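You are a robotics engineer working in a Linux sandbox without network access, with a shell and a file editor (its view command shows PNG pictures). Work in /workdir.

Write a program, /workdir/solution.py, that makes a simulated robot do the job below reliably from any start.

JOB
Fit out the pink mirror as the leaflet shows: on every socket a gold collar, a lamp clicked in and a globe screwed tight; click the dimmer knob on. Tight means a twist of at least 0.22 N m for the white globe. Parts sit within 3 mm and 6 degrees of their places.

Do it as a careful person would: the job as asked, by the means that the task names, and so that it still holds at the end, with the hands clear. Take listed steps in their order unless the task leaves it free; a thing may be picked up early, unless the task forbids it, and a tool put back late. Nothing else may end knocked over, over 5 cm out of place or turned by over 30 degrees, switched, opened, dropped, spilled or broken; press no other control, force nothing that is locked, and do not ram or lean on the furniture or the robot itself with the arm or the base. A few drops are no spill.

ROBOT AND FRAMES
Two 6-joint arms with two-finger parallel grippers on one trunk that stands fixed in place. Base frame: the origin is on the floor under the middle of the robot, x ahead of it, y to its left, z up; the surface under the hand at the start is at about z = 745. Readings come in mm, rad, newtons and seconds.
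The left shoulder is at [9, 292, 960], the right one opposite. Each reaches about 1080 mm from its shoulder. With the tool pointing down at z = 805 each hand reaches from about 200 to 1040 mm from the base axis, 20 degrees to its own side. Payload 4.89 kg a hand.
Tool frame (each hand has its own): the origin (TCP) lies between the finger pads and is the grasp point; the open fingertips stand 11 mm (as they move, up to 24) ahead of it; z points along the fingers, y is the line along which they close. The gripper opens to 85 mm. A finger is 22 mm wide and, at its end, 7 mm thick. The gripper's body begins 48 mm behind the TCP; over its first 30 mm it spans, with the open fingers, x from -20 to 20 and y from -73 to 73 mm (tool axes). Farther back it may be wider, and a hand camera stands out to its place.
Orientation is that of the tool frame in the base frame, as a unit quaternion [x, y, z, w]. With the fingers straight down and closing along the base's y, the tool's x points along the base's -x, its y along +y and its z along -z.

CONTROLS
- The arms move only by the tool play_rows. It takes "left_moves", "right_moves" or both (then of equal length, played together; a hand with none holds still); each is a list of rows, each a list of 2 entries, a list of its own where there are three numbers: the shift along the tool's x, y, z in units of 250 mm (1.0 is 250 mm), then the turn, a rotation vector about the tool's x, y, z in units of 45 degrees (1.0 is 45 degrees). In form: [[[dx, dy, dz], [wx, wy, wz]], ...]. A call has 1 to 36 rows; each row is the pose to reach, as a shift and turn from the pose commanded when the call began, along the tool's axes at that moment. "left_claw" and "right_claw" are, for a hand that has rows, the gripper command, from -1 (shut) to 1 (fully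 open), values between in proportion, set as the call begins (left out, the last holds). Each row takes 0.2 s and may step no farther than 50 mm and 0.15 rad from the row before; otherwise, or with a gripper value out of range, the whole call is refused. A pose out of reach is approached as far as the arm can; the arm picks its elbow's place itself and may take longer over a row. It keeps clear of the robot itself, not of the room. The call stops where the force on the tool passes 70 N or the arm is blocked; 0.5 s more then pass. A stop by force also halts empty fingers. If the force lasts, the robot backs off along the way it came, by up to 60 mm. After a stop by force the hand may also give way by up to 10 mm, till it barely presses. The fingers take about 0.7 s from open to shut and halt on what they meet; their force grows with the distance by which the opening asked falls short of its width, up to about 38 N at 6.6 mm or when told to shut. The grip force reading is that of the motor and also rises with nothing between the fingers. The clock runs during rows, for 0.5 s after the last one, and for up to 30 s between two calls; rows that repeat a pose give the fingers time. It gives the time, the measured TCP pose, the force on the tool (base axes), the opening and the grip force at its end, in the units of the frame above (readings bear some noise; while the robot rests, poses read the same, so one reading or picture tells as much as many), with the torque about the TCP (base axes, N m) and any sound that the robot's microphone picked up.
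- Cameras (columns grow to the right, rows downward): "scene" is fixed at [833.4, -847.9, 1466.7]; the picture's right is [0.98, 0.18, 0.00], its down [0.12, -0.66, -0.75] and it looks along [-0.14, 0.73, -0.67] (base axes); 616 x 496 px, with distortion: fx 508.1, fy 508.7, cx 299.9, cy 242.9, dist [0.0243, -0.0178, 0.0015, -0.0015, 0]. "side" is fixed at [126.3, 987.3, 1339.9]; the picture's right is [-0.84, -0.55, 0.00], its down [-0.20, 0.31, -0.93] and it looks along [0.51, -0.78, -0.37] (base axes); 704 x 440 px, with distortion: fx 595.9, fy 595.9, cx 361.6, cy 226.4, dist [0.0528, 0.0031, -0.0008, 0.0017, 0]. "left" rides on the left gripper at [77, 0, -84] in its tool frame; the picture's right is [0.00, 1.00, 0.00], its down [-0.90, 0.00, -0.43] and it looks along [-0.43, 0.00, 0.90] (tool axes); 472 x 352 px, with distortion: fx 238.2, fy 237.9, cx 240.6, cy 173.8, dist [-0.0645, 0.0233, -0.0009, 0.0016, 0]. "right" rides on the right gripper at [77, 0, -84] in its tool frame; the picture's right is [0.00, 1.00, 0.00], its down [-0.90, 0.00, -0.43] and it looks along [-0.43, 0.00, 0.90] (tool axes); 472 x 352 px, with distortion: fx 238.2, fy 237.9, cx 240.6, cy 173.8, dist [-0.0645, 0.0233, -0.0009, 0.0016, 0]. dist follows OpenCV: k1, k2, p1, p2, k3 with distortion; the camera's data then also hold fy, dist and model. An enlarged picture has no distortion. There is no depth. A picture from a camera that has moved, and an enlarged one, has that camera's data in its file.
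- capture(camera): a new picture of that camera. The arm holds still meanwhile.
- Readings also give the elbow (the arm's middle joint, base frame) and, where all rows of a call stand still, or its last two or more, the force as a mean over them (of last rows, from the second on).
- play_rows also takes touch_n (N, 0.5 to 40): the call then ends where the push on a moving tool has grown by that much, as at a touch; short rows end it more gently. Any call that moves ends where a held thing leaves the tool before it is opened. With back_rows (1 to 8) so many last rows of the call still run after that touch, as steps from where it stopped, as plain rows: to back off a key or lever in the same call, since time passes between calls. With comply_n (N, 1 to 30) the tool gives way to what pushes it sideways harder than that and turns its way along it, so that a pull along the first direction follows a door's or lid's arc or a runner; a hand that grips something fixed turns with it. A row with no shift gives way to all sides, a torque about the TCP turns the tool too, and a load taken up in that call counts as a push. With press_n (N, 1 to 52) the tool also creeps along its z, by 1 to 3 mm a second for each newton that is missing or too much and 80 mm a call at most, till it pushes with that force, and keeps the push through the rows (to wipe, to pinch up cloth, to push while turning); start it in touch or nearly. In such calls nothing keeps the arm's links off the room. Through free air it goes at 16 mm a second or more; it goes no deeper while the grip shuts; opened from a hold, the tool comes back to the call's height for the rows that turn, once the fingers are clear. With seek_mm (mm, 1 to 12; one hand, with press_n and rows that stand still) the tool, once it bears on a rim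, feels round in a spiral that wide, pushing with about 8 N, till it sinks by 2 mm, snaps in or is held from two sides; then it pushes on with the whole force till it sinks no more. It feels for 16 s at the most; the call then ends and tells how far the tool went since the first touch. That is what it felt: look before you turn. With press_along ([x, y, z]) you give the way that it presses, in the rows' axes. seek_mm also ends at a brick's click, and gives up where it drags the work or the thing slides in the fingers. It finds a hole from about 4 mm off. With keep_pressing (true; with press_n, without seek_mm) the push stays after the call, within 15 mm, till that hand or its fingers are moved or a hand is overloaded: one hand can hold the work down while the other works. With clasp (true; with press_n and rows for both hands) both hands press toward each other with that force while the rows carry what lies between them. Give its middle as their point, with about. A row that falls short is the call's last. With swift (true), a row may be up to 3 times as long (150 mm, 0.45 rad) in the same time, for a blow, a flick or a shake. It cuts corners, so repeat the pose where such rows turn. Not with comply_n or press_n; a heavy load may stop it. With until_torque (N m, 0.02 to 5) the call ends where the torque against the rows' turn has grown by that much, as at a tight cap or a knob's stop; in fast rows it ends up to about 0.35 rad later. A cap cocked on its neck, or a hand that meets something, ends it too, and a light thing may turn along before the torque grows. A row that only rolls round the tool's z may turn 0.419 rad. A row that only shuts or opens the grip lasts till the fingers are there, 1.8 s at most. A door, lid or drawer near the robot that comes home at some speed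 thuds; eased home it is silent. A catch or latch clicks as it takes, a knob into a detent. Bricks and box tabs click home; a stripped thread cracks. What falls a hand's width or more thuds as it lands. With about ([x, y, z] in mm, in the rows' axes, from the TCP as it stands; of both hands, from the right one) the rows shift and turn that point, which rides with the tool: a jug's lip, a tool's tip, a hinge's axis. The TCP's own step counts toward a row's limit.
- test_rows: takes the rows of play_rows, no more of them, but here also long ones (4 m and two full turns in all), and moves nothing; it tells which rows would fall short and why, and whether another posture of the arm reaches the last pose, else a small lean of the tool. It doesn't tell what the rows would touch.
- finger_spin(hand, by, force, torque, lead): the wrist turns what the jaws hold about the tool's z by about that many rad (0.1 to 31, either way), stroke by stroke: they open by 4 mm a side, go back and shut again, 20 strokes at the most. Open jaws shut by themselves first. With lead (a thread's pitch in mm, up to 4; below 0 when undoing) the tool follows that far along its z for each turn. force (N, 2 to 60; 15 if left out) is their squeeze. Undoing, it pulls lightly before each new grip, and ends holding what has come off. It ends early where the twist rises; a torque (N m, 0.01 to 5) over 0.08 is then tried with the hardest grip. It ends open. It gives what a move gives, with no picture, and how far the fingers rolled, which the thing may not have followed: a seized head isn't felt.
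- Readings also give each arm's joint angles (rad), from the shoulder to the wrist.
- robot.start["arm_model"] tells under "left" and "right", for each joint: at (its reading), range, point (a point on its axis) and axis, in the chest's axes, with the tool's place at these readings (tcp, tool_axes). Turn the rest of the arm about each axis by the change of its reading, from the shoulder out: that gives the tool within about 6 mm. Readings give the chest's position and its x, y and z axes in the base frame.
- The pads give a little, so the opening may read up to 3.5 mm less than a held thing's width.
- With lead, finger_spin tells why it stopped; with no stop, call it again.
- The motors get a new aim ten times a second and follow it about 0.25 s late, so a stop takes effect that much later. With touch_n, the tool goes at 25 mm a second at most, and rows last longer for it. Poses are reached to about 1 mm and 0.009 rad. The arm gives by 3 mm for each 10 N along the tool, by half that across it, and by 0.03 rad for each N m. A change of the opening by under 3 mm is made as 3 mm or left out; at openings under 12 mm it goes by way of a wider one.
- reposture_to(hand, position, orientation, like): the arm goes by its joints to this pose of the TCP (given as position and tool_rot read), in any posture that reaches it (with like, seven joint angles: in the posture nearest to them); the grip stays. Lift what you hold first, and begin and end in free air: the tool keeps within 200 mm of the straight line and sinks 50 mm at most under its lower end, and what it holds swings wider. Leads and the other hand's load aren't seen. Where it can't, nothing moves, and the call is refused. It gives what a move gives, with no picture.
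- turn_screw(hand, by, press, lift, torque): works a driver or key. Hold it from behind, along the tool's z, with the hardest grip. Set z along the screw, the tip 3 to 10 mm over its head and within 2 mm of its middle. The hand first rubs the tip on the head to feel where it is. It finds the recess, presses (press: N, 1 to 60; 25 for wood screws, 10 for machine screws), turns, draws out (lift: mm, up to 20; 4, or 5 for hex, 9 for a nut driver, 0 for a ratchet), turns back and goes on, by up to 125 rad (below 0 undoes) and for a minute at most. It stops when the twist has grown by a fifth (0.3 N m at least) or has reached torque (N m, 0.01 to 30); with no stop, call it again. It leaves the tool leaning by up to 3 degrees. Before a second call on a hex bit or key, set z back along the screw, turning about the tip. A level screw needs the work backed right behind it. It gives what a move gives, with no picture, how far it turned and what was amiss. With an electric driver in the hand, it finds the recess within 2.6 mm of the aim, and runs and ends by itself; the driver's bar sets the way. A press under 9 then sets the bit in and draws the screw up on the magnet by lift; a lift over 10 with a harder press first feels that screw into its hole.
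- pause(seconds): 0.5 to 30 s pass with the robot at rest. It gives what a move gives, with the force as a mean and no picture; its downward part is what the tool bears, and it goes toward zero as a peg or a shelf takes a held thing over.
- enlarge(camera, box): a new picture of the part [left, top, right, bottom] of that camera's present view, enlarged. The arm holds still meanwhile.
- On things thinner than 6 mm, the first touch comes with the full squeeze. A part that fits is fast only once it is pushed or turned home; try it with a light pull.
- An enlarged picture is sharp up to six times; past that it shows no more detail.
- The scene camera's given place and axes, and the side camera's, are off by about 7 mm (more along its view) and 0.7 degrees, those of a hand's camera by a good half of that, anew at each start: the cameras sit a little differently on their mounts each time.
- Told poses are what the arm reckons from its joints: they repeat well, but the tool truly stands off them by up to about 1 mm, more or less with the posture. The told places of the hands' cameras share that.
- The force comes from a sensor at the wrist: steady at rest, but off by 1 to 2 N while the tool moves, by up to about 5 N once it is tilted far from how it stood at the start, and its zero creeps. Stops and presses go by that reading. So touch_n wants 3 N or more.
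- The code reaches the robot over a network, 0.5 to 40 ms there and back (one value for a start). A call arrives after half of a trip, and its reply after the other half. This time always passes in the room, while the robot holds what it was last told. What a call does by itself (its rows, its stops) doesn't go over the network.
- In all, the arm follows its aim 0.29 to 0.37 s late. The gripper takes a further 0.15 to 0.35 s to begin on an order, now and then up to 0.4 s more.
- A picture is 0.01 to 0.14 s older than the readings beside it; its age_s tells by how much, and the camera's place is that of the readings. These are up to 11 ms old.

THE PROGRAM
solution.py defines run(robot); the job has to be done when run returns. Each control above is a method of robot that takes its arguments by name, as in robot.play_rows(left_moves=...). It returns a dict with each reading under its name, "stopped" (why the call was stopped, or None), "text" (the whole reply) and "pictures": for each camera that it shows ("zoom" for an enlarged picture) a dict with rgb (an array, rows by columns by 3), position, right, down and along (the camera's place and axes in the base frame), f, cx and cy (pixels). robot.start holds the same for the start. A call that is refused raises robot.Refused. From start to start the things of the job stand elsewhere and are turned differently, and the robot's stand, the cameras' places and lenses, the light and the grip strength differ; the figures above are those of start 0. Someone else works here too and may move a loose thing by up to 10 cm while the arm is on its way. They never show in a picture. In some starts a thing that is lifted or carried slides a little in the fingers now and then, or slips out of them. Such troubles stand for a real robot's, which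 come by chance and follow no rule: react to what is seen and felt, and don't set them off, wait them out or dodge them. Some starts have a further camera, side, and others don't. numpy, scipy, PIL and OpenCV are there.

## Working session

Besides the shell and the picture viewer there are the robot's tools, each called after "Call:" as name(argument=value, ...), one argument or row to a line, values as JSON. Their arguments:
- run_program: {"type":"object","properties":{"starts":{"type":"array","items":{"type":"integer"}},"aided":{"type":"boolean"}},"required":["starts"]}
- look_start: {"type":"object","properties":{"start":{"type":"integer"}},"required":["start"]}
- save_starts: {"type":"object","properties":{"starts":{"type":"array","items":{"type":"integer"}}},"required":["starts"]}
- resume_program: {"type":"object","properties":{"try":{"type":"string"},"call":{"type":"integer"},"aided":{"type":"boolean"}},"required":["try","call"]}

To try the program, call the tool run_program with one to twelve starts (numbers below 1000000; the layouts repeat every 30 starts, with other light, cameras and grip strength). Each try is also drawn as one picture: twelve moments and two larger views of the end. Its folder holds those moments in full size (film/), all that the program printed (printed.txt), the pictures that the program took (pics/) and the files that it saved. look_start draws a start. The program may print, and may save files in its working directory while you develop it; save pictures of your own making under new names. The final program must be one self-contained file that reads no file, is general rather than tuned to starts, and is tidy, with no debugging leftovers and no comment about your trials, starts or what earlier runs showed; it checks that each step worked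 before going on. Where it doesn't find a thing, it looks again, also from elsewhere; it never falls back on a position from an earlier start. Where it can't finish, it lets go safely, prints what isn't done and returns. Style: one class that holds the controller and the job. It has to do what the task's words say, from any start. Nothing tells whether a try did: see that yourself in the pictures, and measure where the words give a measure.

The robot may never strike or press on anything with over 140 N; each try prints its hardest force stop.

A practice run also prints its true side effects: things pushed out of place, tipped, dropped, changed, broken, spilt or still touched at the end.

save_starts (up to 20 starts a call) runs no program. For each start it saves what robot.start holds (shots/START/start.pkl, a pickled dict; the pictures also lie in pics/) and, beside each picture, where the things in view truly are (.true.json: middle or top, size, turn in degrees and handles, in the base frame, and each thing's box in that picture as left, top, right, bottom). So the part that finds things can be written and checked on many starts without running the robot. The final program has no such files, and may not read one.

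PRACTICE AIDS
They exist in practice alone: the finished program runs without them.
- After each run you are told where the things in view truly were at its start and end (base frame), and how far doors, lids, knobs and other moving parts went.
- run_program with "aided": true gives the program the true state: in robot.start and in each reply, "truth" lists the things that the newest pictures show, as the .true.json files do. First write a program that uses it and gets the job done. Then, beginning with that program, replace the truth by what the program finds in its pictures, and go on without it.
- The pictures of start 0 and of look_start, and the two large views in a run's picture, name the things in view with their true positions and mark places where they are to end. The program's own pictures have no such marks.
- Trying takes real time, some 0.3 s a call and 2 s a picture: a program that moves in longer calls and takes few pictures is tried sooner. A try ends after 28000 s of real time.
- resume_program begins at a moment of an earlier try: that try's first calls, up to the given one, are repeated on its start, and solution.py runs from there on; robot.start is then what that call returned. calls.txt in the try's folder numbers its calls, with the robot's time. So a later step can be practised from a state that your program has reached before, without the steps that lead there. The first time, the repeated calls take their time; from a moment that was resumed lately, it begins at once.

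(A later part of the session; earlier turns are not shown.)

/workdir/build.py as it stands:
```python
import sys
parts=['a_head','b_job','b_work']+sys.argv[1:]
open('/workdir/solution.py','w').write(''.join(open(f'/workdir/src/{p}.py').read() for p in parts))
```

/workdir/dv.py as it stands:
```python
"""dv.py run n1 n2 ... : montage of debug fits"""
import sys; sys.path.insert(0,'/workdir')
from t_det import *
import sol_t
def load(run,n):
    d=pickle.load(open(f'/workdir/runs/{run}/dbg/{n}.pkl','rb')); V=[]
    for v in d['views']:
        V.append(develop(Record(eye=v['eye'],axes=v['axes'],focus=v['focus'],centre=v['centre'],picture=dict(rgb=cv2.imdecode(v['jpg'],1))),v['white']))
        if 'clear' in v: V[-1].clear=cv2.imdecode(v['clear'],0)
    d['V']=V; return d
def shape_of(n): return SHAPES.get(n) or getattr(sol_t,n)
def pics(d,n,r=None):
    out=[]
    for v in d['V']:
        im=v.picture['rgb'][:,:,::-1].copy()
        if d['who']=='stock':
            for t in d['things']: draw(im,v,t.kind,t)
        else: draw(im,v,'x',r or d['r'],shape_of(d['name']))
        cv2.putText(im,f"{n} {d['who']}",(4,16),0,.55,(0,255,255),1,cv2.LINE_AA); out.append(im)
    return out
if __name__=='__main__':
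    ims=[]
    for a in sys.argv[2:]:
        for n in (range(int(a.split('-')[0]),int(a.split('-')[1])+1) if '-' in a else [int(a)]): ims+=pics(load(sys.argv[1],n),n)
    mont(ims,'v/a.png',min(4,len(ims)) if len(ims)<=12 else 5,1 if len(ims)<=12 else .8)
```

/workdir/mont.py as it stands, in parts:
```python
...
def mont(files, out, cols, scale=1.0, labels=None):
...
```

```bash
cd /workdir && ls runs/039_start44; grep -E 'pick collar q|TROUBLE|has_slid collar' runs/036_start41/log.txt | cut -c1-100
```

```text
calls.txt
ck
dbg
film
film.png
log.txt
pics
printed.txt
solution.py
  FIT14 pick collar q0.67 d[ 0.4 -0.2 -0. ] tilt0.1
  FIT16 has_slid collar q0.65 d[ 0.1  0.4 -0.9] tilt0.3
  FIT19 pick collar q0.66 d[ 0.2  0.1 -0. ] tilt0.1
  FIT21 has_slid collar q0.67 d[ 0.2  0.3 -1.1] tilt0.1
  FIT24 pick collar q0.67 d[ 0.4  0.4 -0. ] tilt0.1
  FIT26 has_slid collar q0.67 d[ 0.2  0.6 -0.9] tilt0.3
  FIT29 pick collar q0.70 d[ 0.3 -0.3 -0. ] tilt0.1
  FIT31 has_slid collar q0.60 d[ 0.1 -0.1 -0.9] tilt0.3
  FIT34 pick collar q0.71 d[ 0.1  0.1 -0. ] tilt0.1
  FIT36 has_slid collar q0.71 d[ 0.8  0.2 -1.2] tilt0.3
  FIT39 pick collar q0.60 d[ 0.4 -0.1 -0. ] tilt0.2
@t217 r180 TROUBLE RuntimeError the left hand was stopped: stopped in row 5 (left hand): the held th
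  FIT42 pick collar q0.60 d[-0.1  0.1 -0. ] tilt0.2
@t237 r195 TROUBLE RuntimeError the left hand was stopped: stopped in row 6 (left hand): the held th
  FIT45 pick collar q0.68 d[ 0.2 -0.3 -0. ] tilt0.0
  FIT47 has_slid collar q0.60 d[-0.   0.2 -0.3] tilt0.2
```

```bash
cd /workdir && python3 - <<'E'
from dv import *
ims=[load('036_start41',n)['V'][0].picture['rgb'][:,:,::-1].copy() for n in (34,39,42,45,36,47)]
mont(ims,'v/a.png',3,1)
E
```

```text
(no output)
```

View /workdir/v/a.png

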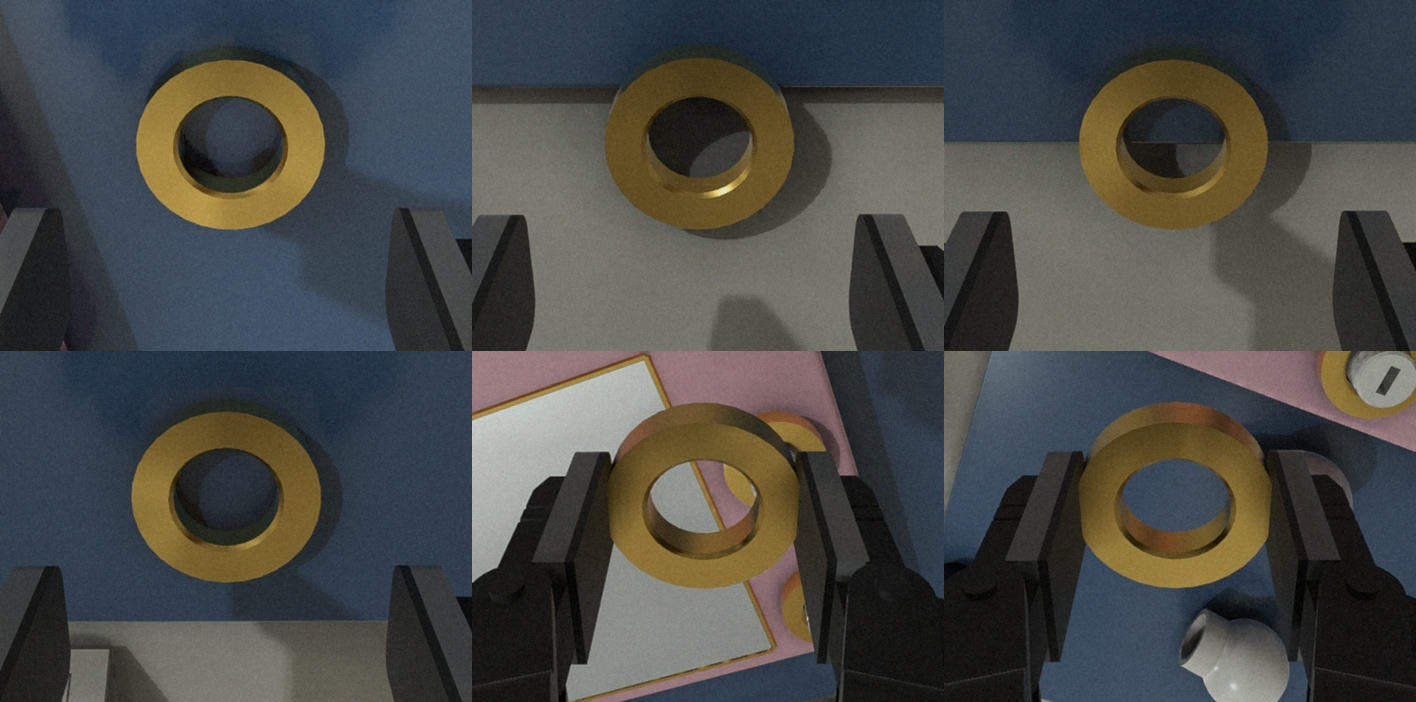

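```bash
cd /workdir && cat > chk.sh <<'E'
#!/bin/bash
# chk.sh PREFIX : one line per run: snaps, other sounds, stops outside touches, least final torque, troubles
for d in runs/$1_*; do L=$d/log.txt
echo "$(basename $d) snaps $(grep -c 'heard: snap' $L) other[$(grep -oE 'heard: [^s][a-z, ]*' $L | cut -c8- | tr '\n' ' ')] minT $(grep -B1 'set_grip<let_go' $L | grep 'roll<tighten' | sed -E 's/.* T([-0-9.]*) .*/\1/' | sort -n | awk '{n++; if(n==1)m=$1} END{print m" of "n}') seeks $(grep -c seek_mm $L) reinstalls $(grep -c 'install<install' $L) nudges $(grep -c ' nudged True' $L) slid $(grep -c SLID $L) maxcost $(grep -oE 'cost [-0-9.]*' $L | cut -c6- | sort -n | tail -1)"
grep TROUBLE $L | sed -E 's/ r[0-9]+ TROUBLE RuntimeError//' | cut -c1-110 | sed 's/^/     /'
done
E
chmod +x chk.sh; python3 build.py c_run; awk 'length>100' solution.py; python3 build.py dev d_full
```

```text
(no output)
```

Call:
run_program(
  starts=[150,151,152,153,154,155,156,157,158,159,160,164],
)

```text
start 150: the program ran to its end; ended at 1322 s after 802 calls; force stops 0; side effects: none; picture: runs/040_start150/film.png
truly, at the start (base frame, mm): pink vanity mirror middle [755.0, -40.0, 779.0], turned -90.0 degrees; gold collar middle [919.0, 333.0, 758.0], turned -170.0 degrees; gold collar middle [919.0, 240.0, 758.0], turned 84.0 degrees; gold collar middle [880.0, 161.0, 758.0], turned -90.0 degrees; gold collar middle [806.0, 305.0, 758.0], turned -90.0 degrees; gold collar middle [806.0, 233.0, 758.0], turned -90.0 degrees; gold collar middle [780.0, 150.0, 758.0], turned 141.0 degrees; yellow lamp capsule middle [855.0, 271.0, 761.0], turned -19.0 degrees; white globe middle [898.0, -241.0, 775.0], turned -172.0 degrees; yellow lamp capsule middle [747.0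, 268.0, 761.0], turned -56.0 degrees; white globe middle [863.0, -339.0, 775.0], turned -94.0 degrees; yellow lamp capsule middle [727.0, 143.0, 761.0], turned 53.0 degrees; white globe middle [879.0, -467.0, 766.0], turned -59.0 degrees; yellow lamp capsule middle [643.0, 244.0, 761.0], turned 15.0 degrees; white globe middle [775.0, -240.0, 781.0], turned -90.0 degrees; yellow lamp capsule middle [586.0, 124.0, 752.0], turned 160.0 degrees
truly, at the end (base frame, mm): pink vanity mirror middle [756.0, -39.0, 779.0], turned -90.0 degrees; gold collar middle [833.0, 76.0, 788.0], turned 166.0 degrees; gold collar middle [756.0, -155.0, 788.0], turned 59.0 degrees; gold collar middle [755.0, 76.0, 788.0], turned -101.0 degrees; gold collar middle [677.0, 76.0, 788.0], turned -104.0 degrees; gold collar middle [677.0, -154.0, 788.0], turned -118.0 degrees; gold collar middle [833.0, -155.0, 788.0], turned 138.0 degrees; yellow lamp capsule middle [833.0, -154.0, 814.0], turned 91.0 degrees; white globe middle [834.0, 76.0, 820.0], turned -141.0 degrees; yellow lamp capsule middle [756.0, 76.0, 814.0], turned 91.0 degrees; white globe middle [677.0, -154.0, 820.0], turned -157.0 degrees; yellow lamp capsule middle [755.0, -154.0, 814.0], turned 92.0 degrees; white globe middle [755.0, -154.0, 820.0], turned -157.0 degrees; yellow lamp capsule middle [677.0, -154.0, 814.0], turned -92.0 degrees; white globe middle [833.0, -154.0, 820.0], turned -24.0 degrees; yellow lamp capsule middle [834.0, 76.0, 814.0], turned -90.0 degrees
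The mirror is fitted out.
sim 1322.1 real 1771 mishaps 0

start 151: the program ran to its end; ended at 1312 s after 824 calls; force stops 1, the hardest at 70 N; side effects: none; picture: runs/040_start151/film.png
truly, at the start (base frame, mm): pink vanity mirror middle [605.0, 10.0, 779.0], turned -90.0 degrees; gold collar middle [720.0, 264.0, 758.0], turned 179.0 degrees; gold collar middle [575.0, 250.0, 758.0], turned -1.0 degrees; gold collar middle [740.0, 201.0, 758.0], turned -179.0 degrees; gold collar middle [656.0, 355.0, 758.0], turned -90.0 degrees; gold collar middle [644.0, 292.0, 758.0], turned 150.0 degrees; gold collar middle [639.0, 204.0, 758.0], turned 75.0 degrees; yellow lamp capsule middle [581.0, 320.0, 761.0], turned -133.0 degrees; white globe middle [727.0, -192.0, 775.0], turned 170.0 degrees; yellow lamp capsule middle [804.0, 328.0, 752.0], turned -35.0 degrees; white globe middle [611.0, -299.0, 775.0], turned -122.0 degrees; yellow lamp capsule middle [796.0, 276.0, 754.0], turned -85.0 degrees; white globe middle [714.0, -293.0, 775.0], turned 26.0 degrees; yellow lamp capsule middle [480.0, 204.0, 761.0], turned -1.0 degrees; white globe middle [625.0, -190.0, 781.0], turned -90.0 degrees; yellow lamp capsule middle [437.0, 321.0, 752.0], turned -163.0 degrees
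truly, at the end (base frame, mm): pink vanity mirror middle [605.0, 10.0, 779.0], turned -90.0 degrees; gold collar middle [605.0, -106.0, 788.0], turned 122.0 degrees; gold collar middle [683.0, -105.0, 788.0], turned -63.0 degrees; gold collar middle [605.0, 125.0, 788.0], turned 139.0 degrees; gold collar middle [526.0, -104.0, 788.0], turned -167.0 degrees; gold collar middle [528.0, 125.0, 788.0], turned 134.0 degrees; gold collar middle [683.0, 124.0, 788.0], turned 42.0 degrees; yellow lamp capsule middle [605.0, 125.0, 814.0], turned 88.0 degrees; white globe middle [682.0, -105.0, 820.0], turned 172.0 degrees; yellow lamp capsule middle [604.0, -105.0, 814.0], turned 89.0 degrees; white globe middle [604.0, -105.0, 820.0], turned 168.0 degrees; yellow lamp capsule middle [526.0, -105.0, 814.0], turned -91.0 degrees; white globe middle [527.0, 125.0, 820.0], turned -178.0 degrees; yellow lamp capsule middle [683.0, 125.0, 814.0], turned 89.0 degrees; white globe middle [683.0, 125.0, 820.0], turned -36.0 degrees; yellow lamp capsule middle [527.0, 125.0, 814.0], turned 88.0 degrees
Mishap: too few sockets were seen
Mishap: too few sockets were seen
The mirror is fitted out.
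sim 1312.4 real 1691 mishaps 2

start 152: the program ran to its end; ended at 1476 s after 885 calls; force stops 0; side effects: none; picture: runs/040_start152/film.png
truly, at the start (base frame, mm): pink vanity mirror middle [762.0, -61.0, 779.0], turned -11.0 degrees; gold collar middle [886.0, 277.0, 758.0], turned -173.0 degrees; gold collar middle [927.0, 174.0, 758.0], turned -139.0 degrees; gold collar middle [880.0, 111.0, 758.0], turned -90.0 degrees; gold collar middle [806.0, 255.0, 758.0], turned -90.0 degrees; gold collar middle [813.0, 175.0, 758.0], turned -73.0 degrees; gold collar middle [806.0, 111.0, 758.0], turned -90.0 degrees; yellow lamp capsule middle [725.0, 255.0, 774.0], turned -90.0 degrees; white globe middle [832.0, -274.0, 775.0], turned 79.0 degrees; yellow lamp capsule middle [966.0, 260.0, 753.0], turned 118.0 degrees; white globe middle [798.0, -443.0, 775.0], turned 1.0 degrees; yellow lamp capsule middle [736.0, 314.0, 752.0], turned -38.0 degrees; white globe middle [768.0, -381.0, 775.0], turned 128.0 degrees; yellow lamp capsule middle [596.0, 142.0, 752.0], turned 77.0 degrees; white globe middle [775.0, -290.0, 781.0], turned -90.0 degrees; yellow lamp capsule middle [712.0, 324.0, 753.0], turned 161.0 degrees
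truly, at the end (base frame, mm): pink vanity mirror middle [731.0, -76.0, 779.0], turned -10.0 degrees; gold collar middle [844.0, -96.0, 788.0], turned 147.0 degrees; gold collar middle [603.0, -132.0, 788.0], turned -168.0 degrees; gold collar middle [831.0, -172.0, 788.0], turned -136.0 degrees; gold collar middle [617.0, -55.0, 788.0], turned -114.0 degrees; gold collar middle [632.0, 22.0, 788.0], turned -92.0 degrees; gold collar middle [858.0, -19.0, 788.0], turned -93.0 degrees; yellow lamp capsule middle [631.0, 21.0, 814.0], turned 169.0 degrees; white globe middle [844.0, -96.0, 820.0], turned 112.0 degrees; yellow lamp capsule middle [844.0, -96.0, 814.0], turned 168.0 degrees; white globe middle [631.0, 21.0, 820.0], turned -121.0 degrees; yellow lamp capsule middle [618.0, -55.0, 814.0], turned 169.0 degrees; white globe middle [618.0, -55.0, 820.0], turned -128.0 degrees; yellow lamp capsule middle [858.0, -19.0, 814.0], turned 169.0 degrees; white globe middle [858.0, -19.0, 820.0], turned 13.0 degrees; yellow lamp capsule middle [604.0, -132.0, 814.0], turned 169.0 degrees
The mirror is fitted out.
sim 1475.6 real 2047 mishaps 1

start 153: the program ran to its end; ended at 1284 s after 791 calls; force stops 0; side effects: none; picture: runs/040_start153/film.png
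truly, at the start (base frame, mm): pink vanity mirror middle [655.0, -40.0, 779.0], turned -90.0 degrees; gold collar middle [811.0, 337.0, 758.0], turned 94.0 degrees; gold collar middle [823.0, 239.0, 758.0], turned -132.0 degrees; gold collar middle [780.0, 161.0, 758.0], turned -90.0 degrees; gold collar middle [673.0, 317.0, 758.0], turned 94.0 degrees; gold collar middle [741.0, 239.0, 758.0], turned 81.0 degrees; gold collar middle [684.0, 171.0, 758.0], turned -111.0 degrees; yellow lamp capsule middle [625.0, 305.0, 774.0], turned -90.0 degrees; white globe middle [760.0, -240.0, 781.0], turned -90.0 degrees; yellow lamp capsule middle [628.0, 344.0, 760.0], turned 96.0 degrees; white globe middle [749.0, -482.0, 766.0], turned 117.0 degrees; yellow lamp capsule middle [631.0, 275.0, 761.0], turned 139.0 degrees; white globe middle [748.0, -364.0, 775.0], turned 154.0 degrees; yellow lamp capsule middle [499.0, 104.0, 752.0], turned -174.0 degrees; white globe middle [675.0, -240.0, 781.0], turned -90.0 degrees; yellow lamp capsule middle [550.0, 383.0, 752.0], turned -57.0 degrees
truly, at the end (base frame, mm): pink vanity mirror middle [654.0, -38.0, 779.0], turned -90.0 degrees; gold collar middle [654.0, 77.0, 788.0], turned 64.0 degrees; gold collar middle [654.0, -153.0, 788.0], turned -161.0 degrees; gold collar middle [732.0, 76.0, 788.0], turned -102.0 degrees; gold collar middle [576.0, 77.0, 788.0], turned 74.0 degrees; gold collar middle [577.0, -153.0, 788.0], turned 48.0 degrees; gold collar middle [732.0, -154.0, 788.0], turned -134.0 degrees; yellow lamp capsule middle [654.0, -153.0, 814.0], turned -90.0 degrees; white globe middle [733.0, 76.0, 820.0], turned 11.0 degrees; yellow lamp capsule middle [576.0, -153.0, 814.0], turned 90.0 degrees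; white globe middle [655.0, 77.0, 820.0], turned -178.0 degrees; yellow lamp capsule middle [655.0, 77.0, 814.0], turned 90.0 degrees; white globe middle [576.0, -153.0, 820.0], turned 163.0 degrees; yellow lamp capsule middle [732.0, -154.0, 814.0], turned 91.0 degrees; white globe middle [732.0, -154.0, 820.0], turned 7.0 degrees; yellow lamp capsule middle [733.0, 76.0, 814.0], turned -89.0 degrees
Mishap: the globe is not where it was
Mishap: the globe is no longer there
The mirror is fitted out.
sim 1283.8 real 1680 mishaps 2

start 154: the program ran to its end; ended at 1266 s after 786 calls; force stops 0; side effects: none; picture: runs/040_start154/film.png
truly, at the start (base frame, mm): pink vanity mirror middle [655.0, 60.0, 779.0], turned -90.0 degrees; gold collar middle [847.0, 387.0, 755.0], turned 29.0 degrees; gold collar middle [780.0, 333.0, 758.0], turned -90.0 degrees; gold collar middle [780.0, 261.0, 758.0], turned -90.0 degrees; gold collar middle [728.0, 412.0, 758.0], turned 6.0 degrees; gold collar middle [630.0, 437.0, 758.0], turned -123.0 degrees; gold collar middle [706.0, 261.0, 758.0], turned -90.0 degrees; yellow lamp capsule middle [656.0, 292.0, 761.0], turned 93.0 degrees; white globe middle [771.0, -130.0, 775.0], turned 4.0 degrees; yellow lamp capsule middle [655.0, 369.0, 761.0], turned 81.0 degrees; white globe middle [752.0, -375.0, 766.0], turned -159.0 degrees; yellow lamp capsule middle [651.0, 324.0, 761.0], turned 2.0 degrees; white globe middle [874.0, -201.0, 766.0], turned -2.0 degrees; yellow lamp capsule middle [533.0, 291.0, 761.0], turned -21.0 degrees; white globe middle [675.0, -140.0, 781.0], turned -90.0 degrees; yellow lamp capsule middle [527.0, 228.0, 761.0], turned -32.0 degrees
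truly, at the end (base frame, mm): pink vanity mirror middle [658.0, 57.0, 779.0], turned -91.0 degrees; gold collar middle [580.0, 173.0, 788.0], turned 32.0 degrees; gold collar middle [735.0, -59.0, 788.0], turned -127.0 degrees; gold collar middle [659.0, 173.0, 788.0], turned -39.0 degrees; gold collar middle [656.0, -57.0, 788.0], turned -4.0 degrees; gold collar middle [578.0, -58.0, 788.0], turned 161.0 degrees; gold collar middle [737.0, 172.0, 788.0], turned -67.0 degrees; yellow lamp capsule middle [581.0, 173.0, 814.0], turned 90.0 degrees; white globe middle [737.0, 172.0, 820.0], turned 82.0 degrees; yellow lamp capsule middle [659.0, 172.0, 814.0], turned 91.0 degrees; white globe middle [659.0, 172.0, 820.0], turned -172.0 degrees; yellow lamp capsule middle [578.0, -57.0, 814.0], turned 86.0 degrees; white globe middle [578.0, -57.0, 820.0], turned 169.0 degrees; yellow lamp capsule middle [656.0, -58.0, 814.0], turned -90.0 degrees; white globe middle [734.0, -58.0, 820.0], turned -43.0 degrees; yellow lamp capsule middle [734.0, -58.0, 814.0], turned -90.0 degrees
Mishap: the collar is not where it was
Mishap: the globe lies badly in the right hand
The mirror is fitted out.
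sim 1265.6 real 1644 mishaps 3

start 155: the program ran to its end; ended at 1232 s after 769 calls; force stops 0; side effects: none; picture: runs/040_start155/film.png
truly, at the start (base frame, mm): pink vanity mirror middle [655.0, 110.0, 779.0], turned -90.0 degrees; gold collar middle [839.0, 465.0, 757.0], turned 76.0 degrees; gold collar middle [807.0, 375.0, 758.0], turned -143.0 degrees; gold collar middle [780.0, 311.0, 758.0], turned -90.0 degrees; gold collar middle [675.0, 493.0, 758.0], turned 46.0 degrees; gold collar middle [706.0, 383.0, 758.0], turned -90.0 degrees; gold collar middle [706.0, 311.0, 758.0], turned -90.0 degrees; yellow lamp capsule middle [646.0, 423.0, 761.0], turned 137.0 degrees; white globe middle [807.0, -106.0, 775.0], turned 173.0 degrees; yellow lamp capsule middle [786.0, 480.0, 761.0], turned 93.0 degrees; white globe middle [679.0, -321.0, 766.0], turned -38.0 degrees; yellow lamp capsule middle [657.0, 387.0, 761.0], turned -97.0 degrees; white globe middle [798.0, -175.0, 775.0], turned 132.0 degrees; yellow lamp capsule middle [491.0, 304.0, 752.0], turned 139.0 degrees; white globe middle [675.0, -90.0, 781.0], turned -90.0 degrees; yellow lamp capsule middle [598.0, 377.0, 761.0], turned -26.0 degrees
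truly, at the end (base frame, mm): pink vanity mirror middle [654.0, 109.0, 779.0], turned -90.0 degrees; gold collar middle [576.0, -5.0, 788.0], turned 35.0 degrees; gold collar middle [732.0, 224.0, 788.0], turned -159.0 degrees; gold collar middle [731.0, -5.0, 788.0], turned -108.0 degrees; gold collar middle [577.0, 224.0, 788.0], turned -63.0 degrees; gold collar middle [654.0, 224.0, 788.0], turned -108.0 degrees; gold collar middle [653.0, -5.0, 788.0], turned -111.0 degrees; yellow lamp capsule middle [655.0, 224.0, 814.0], turned 90.0 degrees; white globe middle [577.0, 225.0, 820.0], turned -134.0 degrees; yellow lamp capsule middle [732.0, -6.0, 814.0], turned 90.0 degrees; white globe middle [576.0, -5.0, 820.0], turned -157.0 degrees; yellow lamp capsule middle [654.0, -6.0, 814.0], turned 89.0 degrees; white globe middle [655.0, 224.0, 820.0], turned -135.0 degrees; yellow lamp capsule middle [733.0, 224.0, 814.0], turned -90.0 degrees; white globe middle [733.0, 224.0, 820.0], turned 2.0 degrees; yellow lamp capsule middle [577.0, 225.0, 814.0], turned 90.0 degrees
The mirror is fitted out.
sim 1232.2 real 1654 mishaps 0

start 156: the program ran to its end; ended at 1277 s after 824 calls; force stops 0; side effects: none; picture: runs/040_start156/film.png
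truly, at the start (base frame, mm): pink vanity mirror middle [705.0, -90.0, 779.0], turned -90.0 degrees; gold collar middle [830.0, 255.0, 758.0], turned -90.0 degrees; gold collar middle [830.0, 183.0, 758.0], turned -90.0 degrees; gold collar middle [830.0, 111.0, 758.0], turned -90.0 degrees; gold collar middle [899.0, 196.0, 755.0], turned 35.0 degrees; gold collar middle [742.0, 273.0, 758.0], turned -118.0 degrees; gold collar middle [756.0, 111.0, 758.0], turned -90.0 degrees; yellow lamp capsule middle [893.0, 254.0, 758.0], turned -18.0 degrees; white globe middle [810.0, -290.0, 781.0], turned -90.0 degrees; yellow lamp capsule middle [759.0, 209.0, 761.0], turned 41.0 degrees; white globe middle [922.0, -344.0, 766.0], turned -87.0 degrees; yellow lamp capsule middle [753.0, 170.0, 761.0], turned -132.0 degrees; white globe middle [860.0, -491.0, 766.0], turned 168.0 degrees; yellow lamp capsule middle [622.0, 217.0, 761.0], turned -65.0 degrees; white globe middle [725.0, -290.0, 781.0], turned -90.0 degrees; yellow lamp capsule middle [635.0, 263.0, 761.0], turned 2.0 degrees
truly, at the end (base frame, mm): pink vanity mirror middle [706.0, -90.0, 779.0], turned -90.0 degrees; gold collar middle [705.0, -205.0, 788.0], turned -119.0 degrees; gold collar middle [706.0, 25.0, 788.0], turned -107.0 degrees; gold collar middle [784.0, 26.0, 788.0], turned -104.0 degrees; gold collar middle [627.0, -204.0, 788.0], turned -11.0 degrees; gold collar middle [628.0, 26.0, 788.0], turned -138.0 degrees; gold collar middle [783.0, -206.0, 788.0], turned -104.0 degrees; yellow lamp capsule middle [784.0, 25.0, 814.0], turned 89.0 degrees; white globe middle [783.0, -205.0, 820.0], turned -26.0 degrees; yellow lamp capsule middle [705.0, -205.0, 814.0], turned 89.0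 degrees; white globe middle [627.0, -204.0, 820.0], turned 84.0 degrees; yellow lamp capsule middle [706.0, 25.0, 814.0], turned -91.0 degrees; white globe middle [628.0, 26.0, 820.0], turned -146.0 degrees; yellow lamp capsule middle [627.0, -204.0, 814.0], turned 87.0 degrees; white globe middle [784.0, 25.0, 820.0], turned -40.0 degrees; yellow lamp capsule middle [628.0, 26.0, 814.0], turned -92.0 degrees
The mirror is fitted out.
sim 1277.3 real 1786 mishaps 0

start 157: the program ran to its end; ended at 1208 s after 742 calls; force stops 0; side effects: none; picture: runs/040_start157/film.png
truly, at the start (base frame, mm): pink vanity mirror middle [707.0, -91.0, 779.0], turned 91.0 degrees; gold collar middle [824.0, 257.0, 758.0], turned 79.0 degrees; gold collar middle [825.0, 186.0, 758.0], turned 109.0 degrees; gold collar middle [797.0, 124.0, 758.0], turned -179.0 degrees; gold collar middle [678.0, 303.0, 755.0], turned 141.0 degrees; gold collar middle [667.0, 178.0, 758.0], turned 95.0 degrees; gold collar middle [680.0, 107.0, 758.0], turned 127.0 degrees; yellow lamp capsule middle [749.0, 153.0, 761.0], turned -2.0 degrees; white globe middle [760.0, -290.0, 781.0], turned -90.0 degrees; yellow lamp capsule middle [739.0, 277.0, 761.0], turned -163.0 degrees; white globe middle [666.0, -423.0, 775.0], turned 82.0 degrees; yellow lamp capsule middle [691.0, 253.0, 761.0], turned 96.0 degrees; white globe middle [657.0, -503.0, 766.0], turned 162.0 degrees; yellow lamp capsule middle [598.0, 267.0, 761.0], turned 116.0 degrees; white globe middle [654.0, -296.0, 775.0], turned -72.0 degrees; yellow lamp capsule middle [557.0, -16.0, 761.0], turned -177.0 degrees
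truly, at the end (base frame, mm): pink vanity mirror middle [707.0, -92.0, 779.0], turned 91.0 degrees; gold collar middle [630.0, -207.0, 788.0], turned 46.0 degrees; gold collar middle [705.0, 23.0, 788.0], turned 93.0 degrees; gold collar middle [784.0, 24.0, 788.0], turned -169.0 degrees; gold collar middle [628.0, 22.0, 788.0], turned -171.0 degrees; gold collar middle [707.0, -207.0, 788.0], turned 65.0 degrees; gold collar middle [786.0, -207.0, 788.0], turned 98.0 degrees; yellow lamp capsule middle [706.0, 23.0, 814.0], turned 91.0 degrees; white globe middle [786.0, -206.0, 820.0], turned -27.0 degrees; yellow lamp capsule middle [630.0, -208.0, 814.0], turned 92.0 degrees; white globe middle [784.0, 24.0, 820.0], turned -144.0 degrees; yellow lamp capsule middle [784.0, 24.0, 814.0], turned -90.0 degrees; white globe middle [630.0, -208.0, 820.0], turned -167.0 degrees; yellow lamp capsule middle [628.0, 22.0, 814.0], turned -90.0 degrees; white globe middle [706.0, 23.0, 820.0], turned -148.0 degrees; yellow lamp capsule middle [786.0, -206.0, 814.0], turned 90.0 degrees
The mirror is fitted out.
sim 1207.8 real 1572 mishaps 0

start 158: the program ran to its end; ended at 1370 s after 850 calls; force stops 0; side effects: none; picture: runs/040_start158/film.png
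truly, at the start (base frame, mm): pink vanity mirror middle [705.0, -40.0, 779.0], turned -90.0 degrees; gold collar middle [830.0, 305.0, 758.0], turned -90.0 degrees; gold collar middle [792.0, 226.0, 758.0], turned -115.0 degrees; gold collar middle [858.0, 135.0, 758.0], turned 80.0 degrees; gold collar middle [733.0, 333.0, 758.0], turned -123.0 degrees; gold collar middle [729.0, 247.0, 758.0], turned -2.0 degrees; gold collar middle [756.0, 161.0, 758.0], turned -90.0 degrees; yellow lamp capsule middle [872.0, 333.0, 761.0], turned -7.0 degrees; white globe middle [810.0, -240.0, 781.0], turned -90.0 degrees; yellow lamp capsule middle [704.0, 362.0, 752.0], turned -101.0 degrees; white globe middle [874.0, -316.0, 775.0], turned 127.0 degrees; yellow lamp capsule middle [903.0, 240.0, 752.0], turned -21.0 degrees; white globe middle [710.0, -397.0, 775.0], turned 68.0 degrees; yellow lamp capsule middle [575.0, 379.0, 753.0], turned -120.0 degrees; white globe middle [725.0, -240.0, 781.0], turned -90.0 degrees; yellow lamp capsule middle [527.0, 302.0, 752.0], turned 131.0 degrees
truly, at the end (base frame, mm): pink vanity mirror middle [702.0, -45.0, 779.0], turned -91.0 degrees; gold collar middle [621.0, -158.0, 788.0], turned -143.0 degrees; gold collar middle [782.0, 68.0, 788.0], turned -99.0 degrees; gold collar middle [627.0, 73.0, 788.0], turned 33.0 degrees; gold collar middle [704.0, 71.0, 788.0], turned -165.0 degrees; gold collar middle [699.0, -160.0, 788.0], turned -1.0 degrees; gold collar middle [777.0, -162.0, 788.0], turned -88.0 degrees; yellow lamp capsule middle [705.0, 70.0, 814.0], turned 91.0 degrees; white globe middle [777.0, -162.0, 820.0], turned -24.0 degrees; yellow lamp capsule middle [621.0, -158.0, 814.0], turned 90.0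 degrees; white globe middle [705.0, 70.0, 820.0], turned -146.0 degrees; yellow lamp capsule middle [627.0, 72.0, 814.0], turned 89.0 degrees; white globe middle [699.0, -160.0, 820.0], turned -160.0 degrees; yellow lamp capsule middle [777.0, -162.0, 814.0], turned 87.0 degrees; white globe middle [783.0, 68.0, 820.0], turned -38.0 degrees; yellow lamp capsule middle [783.0, 68.0, 814.0], turned -90.0 degrees
Mishap: the collar is no longer properly held
Letting go: the right hand was stopped: stopped in row 1 (right hand): the held thing left the tool; the commanded pose is now the measured one
Mishap: the left hand was stopped: stopped in row 8 (left hand): the held thing left the tool; the commanded pose is now the measured one
The mirror is fitted out.
sim 1370.1 real 1970 mishaps 3

start 159: the program ran to its end; ended at 1295 s after 775 calls; force stops 0; side effects: none; picture: runs/040_start159/film.png
truly, at the start (base frame, mm): pink vanity mirror middle [714.0, -29.0, 779.0], turned -1.0 degrees; gold collar middle [823.0, 321.0, 758.0], turned 136.0 degrees; gold collar middle [895.0, 309.0, 756.0], turned -125.0 degrees; gold collar middle [830.0, 211.0, 758.0], turned -90.0 degrees; gold collar middle [756.0, 355.0, 758.0], turned -90.0 degrees; gold collar middle [756.0, 283.0, 758.0], turned -90.0 degrees; gold collar middle [749.0, 222.0, 758.0], turned 158.0 degrees; yellow lamp capsule middle [698.0, 323.0, 761.0], turned 161.0 degrees; white globe middle [837.0, -190.0, 775.0], turned 9.0 degrees; yellow lamp capsule middle [699.0, 381.0, 761.0], turned 85.0 degrees; white globe middle [860.0, -308.0, 775.0], turned -134.0 degrees; yellow lamp capsule middle [682.0, 177.0, 761.0], turned -14.0 degrees; white globe middle [883.0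, -404.0, 766.0], turned 158.0 degrees; yellow lamp capsule middle [637.0, 134.0, 761.0], turned -33.0 degrees; white globe middle [753.0, -202.0, 775.0], turned -96.0 degrees; yellow lamp capsule middle [518.0, 137.0, 752.0], turned 157.0 degrees
truly, at the end (base frame, mm): pink vanity mirror middle [713.0, -29.0, 779.0], turned -1.0 degrees; gold collar middle [599.0, 50.0, 788.0], turned 101.0 degrees; gold collar middle [827.0, -108.0, 788.0], turned -176.0 degrees; gold collar middle [829.0, 48.0, 788.0], turned -100.0 degrees; gold collar middle [827.0, -30.0, 788.0], turned -120.0 degrees; gold collar middle [597.0, -106.0, 788.0], turned -119.0 degrees; gold collar middle [597.0, -28.0, 788.0], turned 157.0 degrees; yellow lamp capsule middle [598.0, -28.0, 814.0], turned 179.0 degrees; white globe middle [829.0, 47.0, 820.0], turned -109.0 degrees; yellow lamp capsule middle [597.0, -106.0, 814.0], turned 178.0 degrees; white globe middle [597.0, -106.0, 820.0], turned -133.0 degrees; yellow lamp capsule middle [599.0, 50.0, 814.0], turned 0.0 degrees; white globe middle [599.0, 50.0, 820.0], turned -89.0 degrees; yellow lamp capsule middle [827.0, -109.0, 814.0], turned 179.0 degrees; white globe middle [828.0, -31.0, 820.0], turned -117.0 degrees; yellow lamp capsule middle [829.0, 47.0, 814.0], turned 179.0 degrees
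The mirror is fitted out.
sim 1294.9 real 1722 mishaps 1

start 160: the program ran to its end; ended at 1264 s after 798 calls; force stops 0; side effects: none; picture: runs/040_start160/film.png
truly, at the start (base frame, mm): pink vanity mirror middle [705.0, -90.0, 779.0], turned -90.0 degrees; gold collar middle [872.0, 259.0, 758.0], turned -4.0 degrees; gold collar middle [877.0, 190.0, 758.0], turned 164.0 degrees; gold collar middle [830.0, 111.0, 758.0], turned -90.0 degrees; gold collar middle [797.0, 256.0, 758.0], turned 97.0 degrees; gold collar middle [756.0, 183.0, 758.0], turned -90.0 degrees; gold collar middle [756.0, 111.0, 758.0], turned -90.0 degrees; yellow lamp capsule middle [651.0, 351.0, 753.0], turned -69.0 degrees; white globe middle [810.0, -290.0, 781.0], turned -90.0 degrees; yellow lamp capsule middle [710.0, 165.0, 761.0], turned 111.0 degrees; white globe middle [790.0, -509.0, 766.0], turned 22.0 degrees; yellow lamp capsule middle [688.0, 219.0, 761.0], turned -18.0 degrees; white globe middle [755.0, -423.0, 775.0], turned 170.0 degrees; yellow lamp capsule middle [575.0, 91.0, 761.0], turned -147.0 degrees; white globe middle [740.0, -289.0, 775.0], turned -45.0 degrees; yellow lamp capsule middle [651.0, 260.0, 761.0], turned -157.0 degrees
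truly, at the end (base frame, mm): pink vanity mirror middle [705.0, -89.0, 779.0], turned -90.0 degrees; gold collar middle [705.0, -204.0, 788.0], turned -3.0 degrees; gold collar middle [705.0, 26.0, 788.0], turned 166.0 degrees; gold collar middle [628.0, 26.0, 788.0], turned -81.0 degrees; gold collar middle [784.0, 25.0, 788.0], turned 111.0 degrees; gold collar middle [627.0, -203.0, 788.0], turned -156.0 degrees; gold collar middle [782.0, -205.0, 788.0], turned -104.0 degrees; yellow lamp capsule middle [783.0, 26.0, 814.0], turned -90.0 degrees; white globe middle [783.0, -204.0, 820.0], turned -55.0 degrees; yellow lamp capsule middle [705.0, 26.0, 814.0], turned -90.0 degrees; white globe middle [705.0, -204.0, 820.0], turned 169.0 degrees; yellow lamp capsule middle [705.0, -204.0, 814.0], turned -92.0 degrees; white globe middle [627.0, 27.0, 820.0], turned 121.0 degrees; yellow lamp capsule middle [783.0, -204.0, 814.0], turned 90.0 degrees; white globe middle [783.0, 26.0, 820.0], turned -175.0 degrees; yellow lamp capsule middle [627.0, -203.0, 814.0], turned 90.0 degrees
Mishap: the collar is not where it was
Mishap: the collar is no longer there
The mirror is fitted out.
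sim 1264.4 real 1636 mishaps 2

start 164: the program ran to its end; ended at 1355 s after 856 calls; force stops 0; side effects: none; picture: runs/040_start164/film.png
truly, at the start (base frame, mm): pink vanity mirror middle [605.0, -90.0, 779.0], turned -90.0 degrees; gold collar middle [741.0, 190.0, 758.0], turned -54.0 degrees; gold collar middle [786.0, 285.0, 756.0], turned 61.0 degrees; gold collar middle [745.0, 121.0, 758.0], turned 29.0 degrees; gold collar middle [628.0, 268.0, 758.0], turned 155.0 degrees; gold collar middle [656.0, 183.0, 758.0], turned -90.0 degrees; gold collar middle [656.0, 111.0, 758.0], turned -90.0 degrees; yellow lamp capsule middle [601.0, 86.0, 761.0], turned 108.0 degrees; white globe middle [696.0, -279.0, 775.0], turned -119.0 degrees; yellow lamp capsule middle [585.0, 148.0, 761.0], turned 22.0 degrees; white globe middle [668.0, -357.0, 775.0], turned -156.0 degrees; yellow lamp capsule middle [577.0, 217.0, 761.0], turned 43.0 degrees; white globe middle [756.0, -430.0, 775.0], turned 72.0 degrees; yellow lamp capsule middle [458.0, 327.0, 753.0], turned -54.0 degrees; white globe middle [625.0, -290.0, 781.0], turned -90.0 degrees; yellow lamp capsule middle [434.0, 87.0, 752.0], turned 2.0 degrees
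truly, at the end (base frame, mm): pink vanity mirror middle [604.0, -91.0, 779.0], turned -90.0 degrees; gold collar middle [682.0, 24.0, 788.0], turned -63.0 degrees; gold collar middle [527.0, -206.0, 788.0], turned -9.0 degrees; gold collar middle [682.0, -205.0, 788.0], turned 14.0 degrees; gold collar middle [526.0, 24.0, 788.0], turned 129.0 degrees; gold collar middle [605.0, -206.0, 788.0], turned -113.0 degrees; gold collar middle [603.0, 24.0, 788.0], turned -96.0 degrees; yellow lamp capsule middle [682.0, -206.0, 814.0], turned 89.0 degrees; white globe middle [682.0, -206.0, 820.0], turned -159.0 degrees; yellow lamp capsule middle [604.0, -206.0, 814.0], turned -91.0 degrees; white globe middle [526.0, -206.0, 820.0], turned -172.0 degrees; yellow lamp capsule middle [526.0, -206.0, 814.0], turned 90.0 degrees; white globe middle [526.0, 24.0, 820.0], turned -157.0 degrees; yellow lamp capsule middle [526.0, 24.0, 814.0], turned -89.0 degrees; white globe middle [682.0, 24.0, 820.0], turned -8.0 degrees; yellow lamp capsule middle [682.0, 24.0, 814.0], turned 91.0 degrees
Mishap: the knob did not go home
Mishap: the knob has tipped in the fingers
The mirror is fitted out.
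sim 1355.1 real 1984 mishaps 7
```

```bash
cd /workdir && ./chk.sh 040
```

```text
040_start150 snaps 7 other[] minT 0.36 of 6 seeks 4 reinstalls 0 nudges 0 slid 1 maxcost 7.3
040_start151 snaps 7 other[] minT 0.36 of 6 seeks 2 reinstalls 0 nudges 0 slid 0 maxcost 15.7
     @t28 too few sockets were seen
     @t51 too few sockets were seen
040_start152 snaps 7 other[] minT 0.37 of 6 seeks 4 reinstalls 1 nudges 1 slid 0 maxcost 11.6
040_start153 snaps 7 other[] minT 0.36 of 6 seeks 1 reinstalls 0 nudges 0 slid 0 maxcost 4.3
     @t671 the globe is not where it was
     @t768 the globe is no longer there
040_start154 snaps 7 other[] minT 0.36 of 6 seeks 3 reinstalls 1 nudges 0 slid 0 maxcost 11.8
     @t98 the collar is not where it was
     @t1133 the globe lies badly in the right hand
040_start155 snaps 7 other[] minT 0.36 of 6 seeks 3 reinstalls 0 nudges 0 slid 1 maxcost 10.9
040_start156 snaps 7 other[] minT 0.36 of 6 seeks 1 reinstalls 0 nudges 0 slid 0 maxcost 8.5
040_start157 snaps 7 other[] minT 0.36 of 6 seeks 4 reinstalls 0 nudges 0 slid 0 maxcost 13.1
040_start158 snaps 7 other[thud ] minT 0.37 of 6 seeks 5 reinstalls 1 nudges 0 slid 0 maxcost 11.2
     @t110 the collar is no longer properly held
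     @t225 the left hand was stopped: stopped in row 8 (left hand): the held thing left the tool; the commanded pos
040_start159 snaps 7 other[] minT 0.36 of 6 seeks 3 reinstalls 1 nudges 0 slid 0 maxcost 10.6
040_start160 snaps 7 other[] minT 0.37 of 6 seeks 6 reinstalls 0 nudges 1 slid 0 maxcost 3.9
     @t130 the collar is not where it was
     @t224 the collar is no longer there
040_start164 snaps 7 other[] minT 0.36 of 6 seeks 9 reinstalls 5 nudges 0 slid 4 maxcost 4.2
     @t1256 the knob did not go home
     @t1316 the knob has tipped in the fingers
```

```bash
cd /workdir && ls && wc -l src/*.py && ./chk.sh 040 && ls runs/040*
```

```text
__pycache__
base_explore.py
build.py
chk.sh
dv.py
ed.py
fix0_left.npy
fix0_right.npy
gb.pkl
lg.sh
mont.py
pics
runs
shots
sm.sh
solution.py
src
src_bak_024
src_bak_038
st.py
start0
t_all.py
t_det.py
t_det0.py
t_knob.py
t_mock.py
t_neck.py
t_neck2.py
t_park.py
t_pick.py
t_plan.py
t_shaft.py
t_show.py
t_snap.py
t_tint.py
tr.py
v
x_base.py
x_cal.py
x_exp.py
x_m1.py
x_vis.py
  565 src/a_head.py
  508 src/b_job.py
  672 src/b_work.py
    4 src/c_run.py
   24 src/d_a.py
    2 src/d_full.py
   20 src/d_hard.py
   18 src/d_survey.py
    5 src/d_x.py
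   93 src/dev.py
 1911 total
040_start150 snaps 7 other[] minT 0.36 of 6 seeks 4 reinstalls 0 nudges 0 slid 1 maxcost 7.3
040_start151 snaps 7 other[] minT 0.36 of 6 seeks 2 reinstalls 0 nudges 0 slid 0 maxcost 15.7
     @t28 too few sockets were seen
     @t51 too few sockets were seen
040_start152 snaps 7 other[] minT 0.37 of 6 seeks 4 reinstalls 1 nudges 1 slid 0 maxcost 11.6
040_start153 snaps 7 other[] minT 0.36 of 6 seeks 1 reinstalls 0 nudges 0 slid 0 maxcost 4.3
     @t671 the globe is not where it was
     @t768 the globe is no longer there
040_start154 snaps 7 other[] minT 0.36 of 6 seeks 3 reinstalls 1 nudges 0 slid 0 maxcost 11.8
     @t98 the collar is not where it was
     @t1133 the globe lies badly in the right hand
040_start155 snaps 7 other[] minT 0.36 of 6 seeks 3 reinstalls 0 nudges 0 slid 1 maxcost 10.9
040_start156 snaps 7 other[] minT 0.36 of 6 seeks 1 reinstalls 0 nudges 0 slid 0 maxcost 8.5
040_start157 snaps 7 other[] minT 0.36 of 6 seeks 4 reinstalls 0 nudges 0 slid 0 maxcost 13.1
040_start158 snaps 7 other[thud ] minT 0.37 of 6 seeks 5 reinstalls 1 nudges 0 slid 0 maxcost 11.2
     @t110 the collar is no longer properly held
     @t225 the left hand was stopped: stopped in row 8 (left hand): the held thing left the tool; the commanded pos
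040_start159 snaps 7 other[] minT 0.36 of 6 seeks 3 reinstalls 1 nudges 0 slid 0 maxcost 10.6
040_start160 snaps 7 other[] minT 0.37 of 6 seeks 6 reinstalls 0 nudges 1 slid 0 maxcost 3.9
     @t130 the collar is not where it was
     @t224 the collar is no longer there
040_start164 snaps 7 other[] minT 0.36 of 6 seeks 9 reinstalls 5 nudges 0 slid 4 maxcost 4.2
     @t1256 the knob did not go home
     @t1316 the knob has tipped in the fingers
runs/040_start150:
calls.txt
ck
dbg
film
film.png
log.txt
pics
printed.txt
solution.py

runs/040_start151:
calls.txt
ck
dbg
film
film.png
log.txt
pics
printed.txt
solution.py

runs/040_start152:
calls.txt
ck
dbg
film
film.png
log.txt
pics
printed.txt
solution.py

runs/040_start153:
calls.txt
ck
dbg
film
film.png
log.txt
pics
printed.txt
solution.py

runs/040_start154:
calls.txt
ck
dbg
film
film.png
log.txt
pics
printed.txt
solution.py

runs/040_start155:
calls.txt
ck
dbg
film
film.png
log.txt
pics
printed.txt
solution.py

runs/040_start156:
calls.txt
ck
dbg
film
film.png
log.txt
pics
printed.txt
solution.py

runs/040_start157:
calls.txt
ck
dbg
film
film.png
log.txt
pics
printed.txt
solution.py

runs/040_start158:
calls.txt
ck
dbg
film
film.png
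log.txt
pics
printed.txt
solution.py

runs/040_start159:
calls.txt
ck
dbg
film
film.png
log.txt
pics
printed.txt
solution.py

runs/040_start160:
calls.txt
ck
dbg
film
film.png
log.txt
pics
printed.txt
solution.py

runs/040_start164:
calls.txt
ck
dbg
film
film.png
log.txt
pics
printed.txt
solution.py
```

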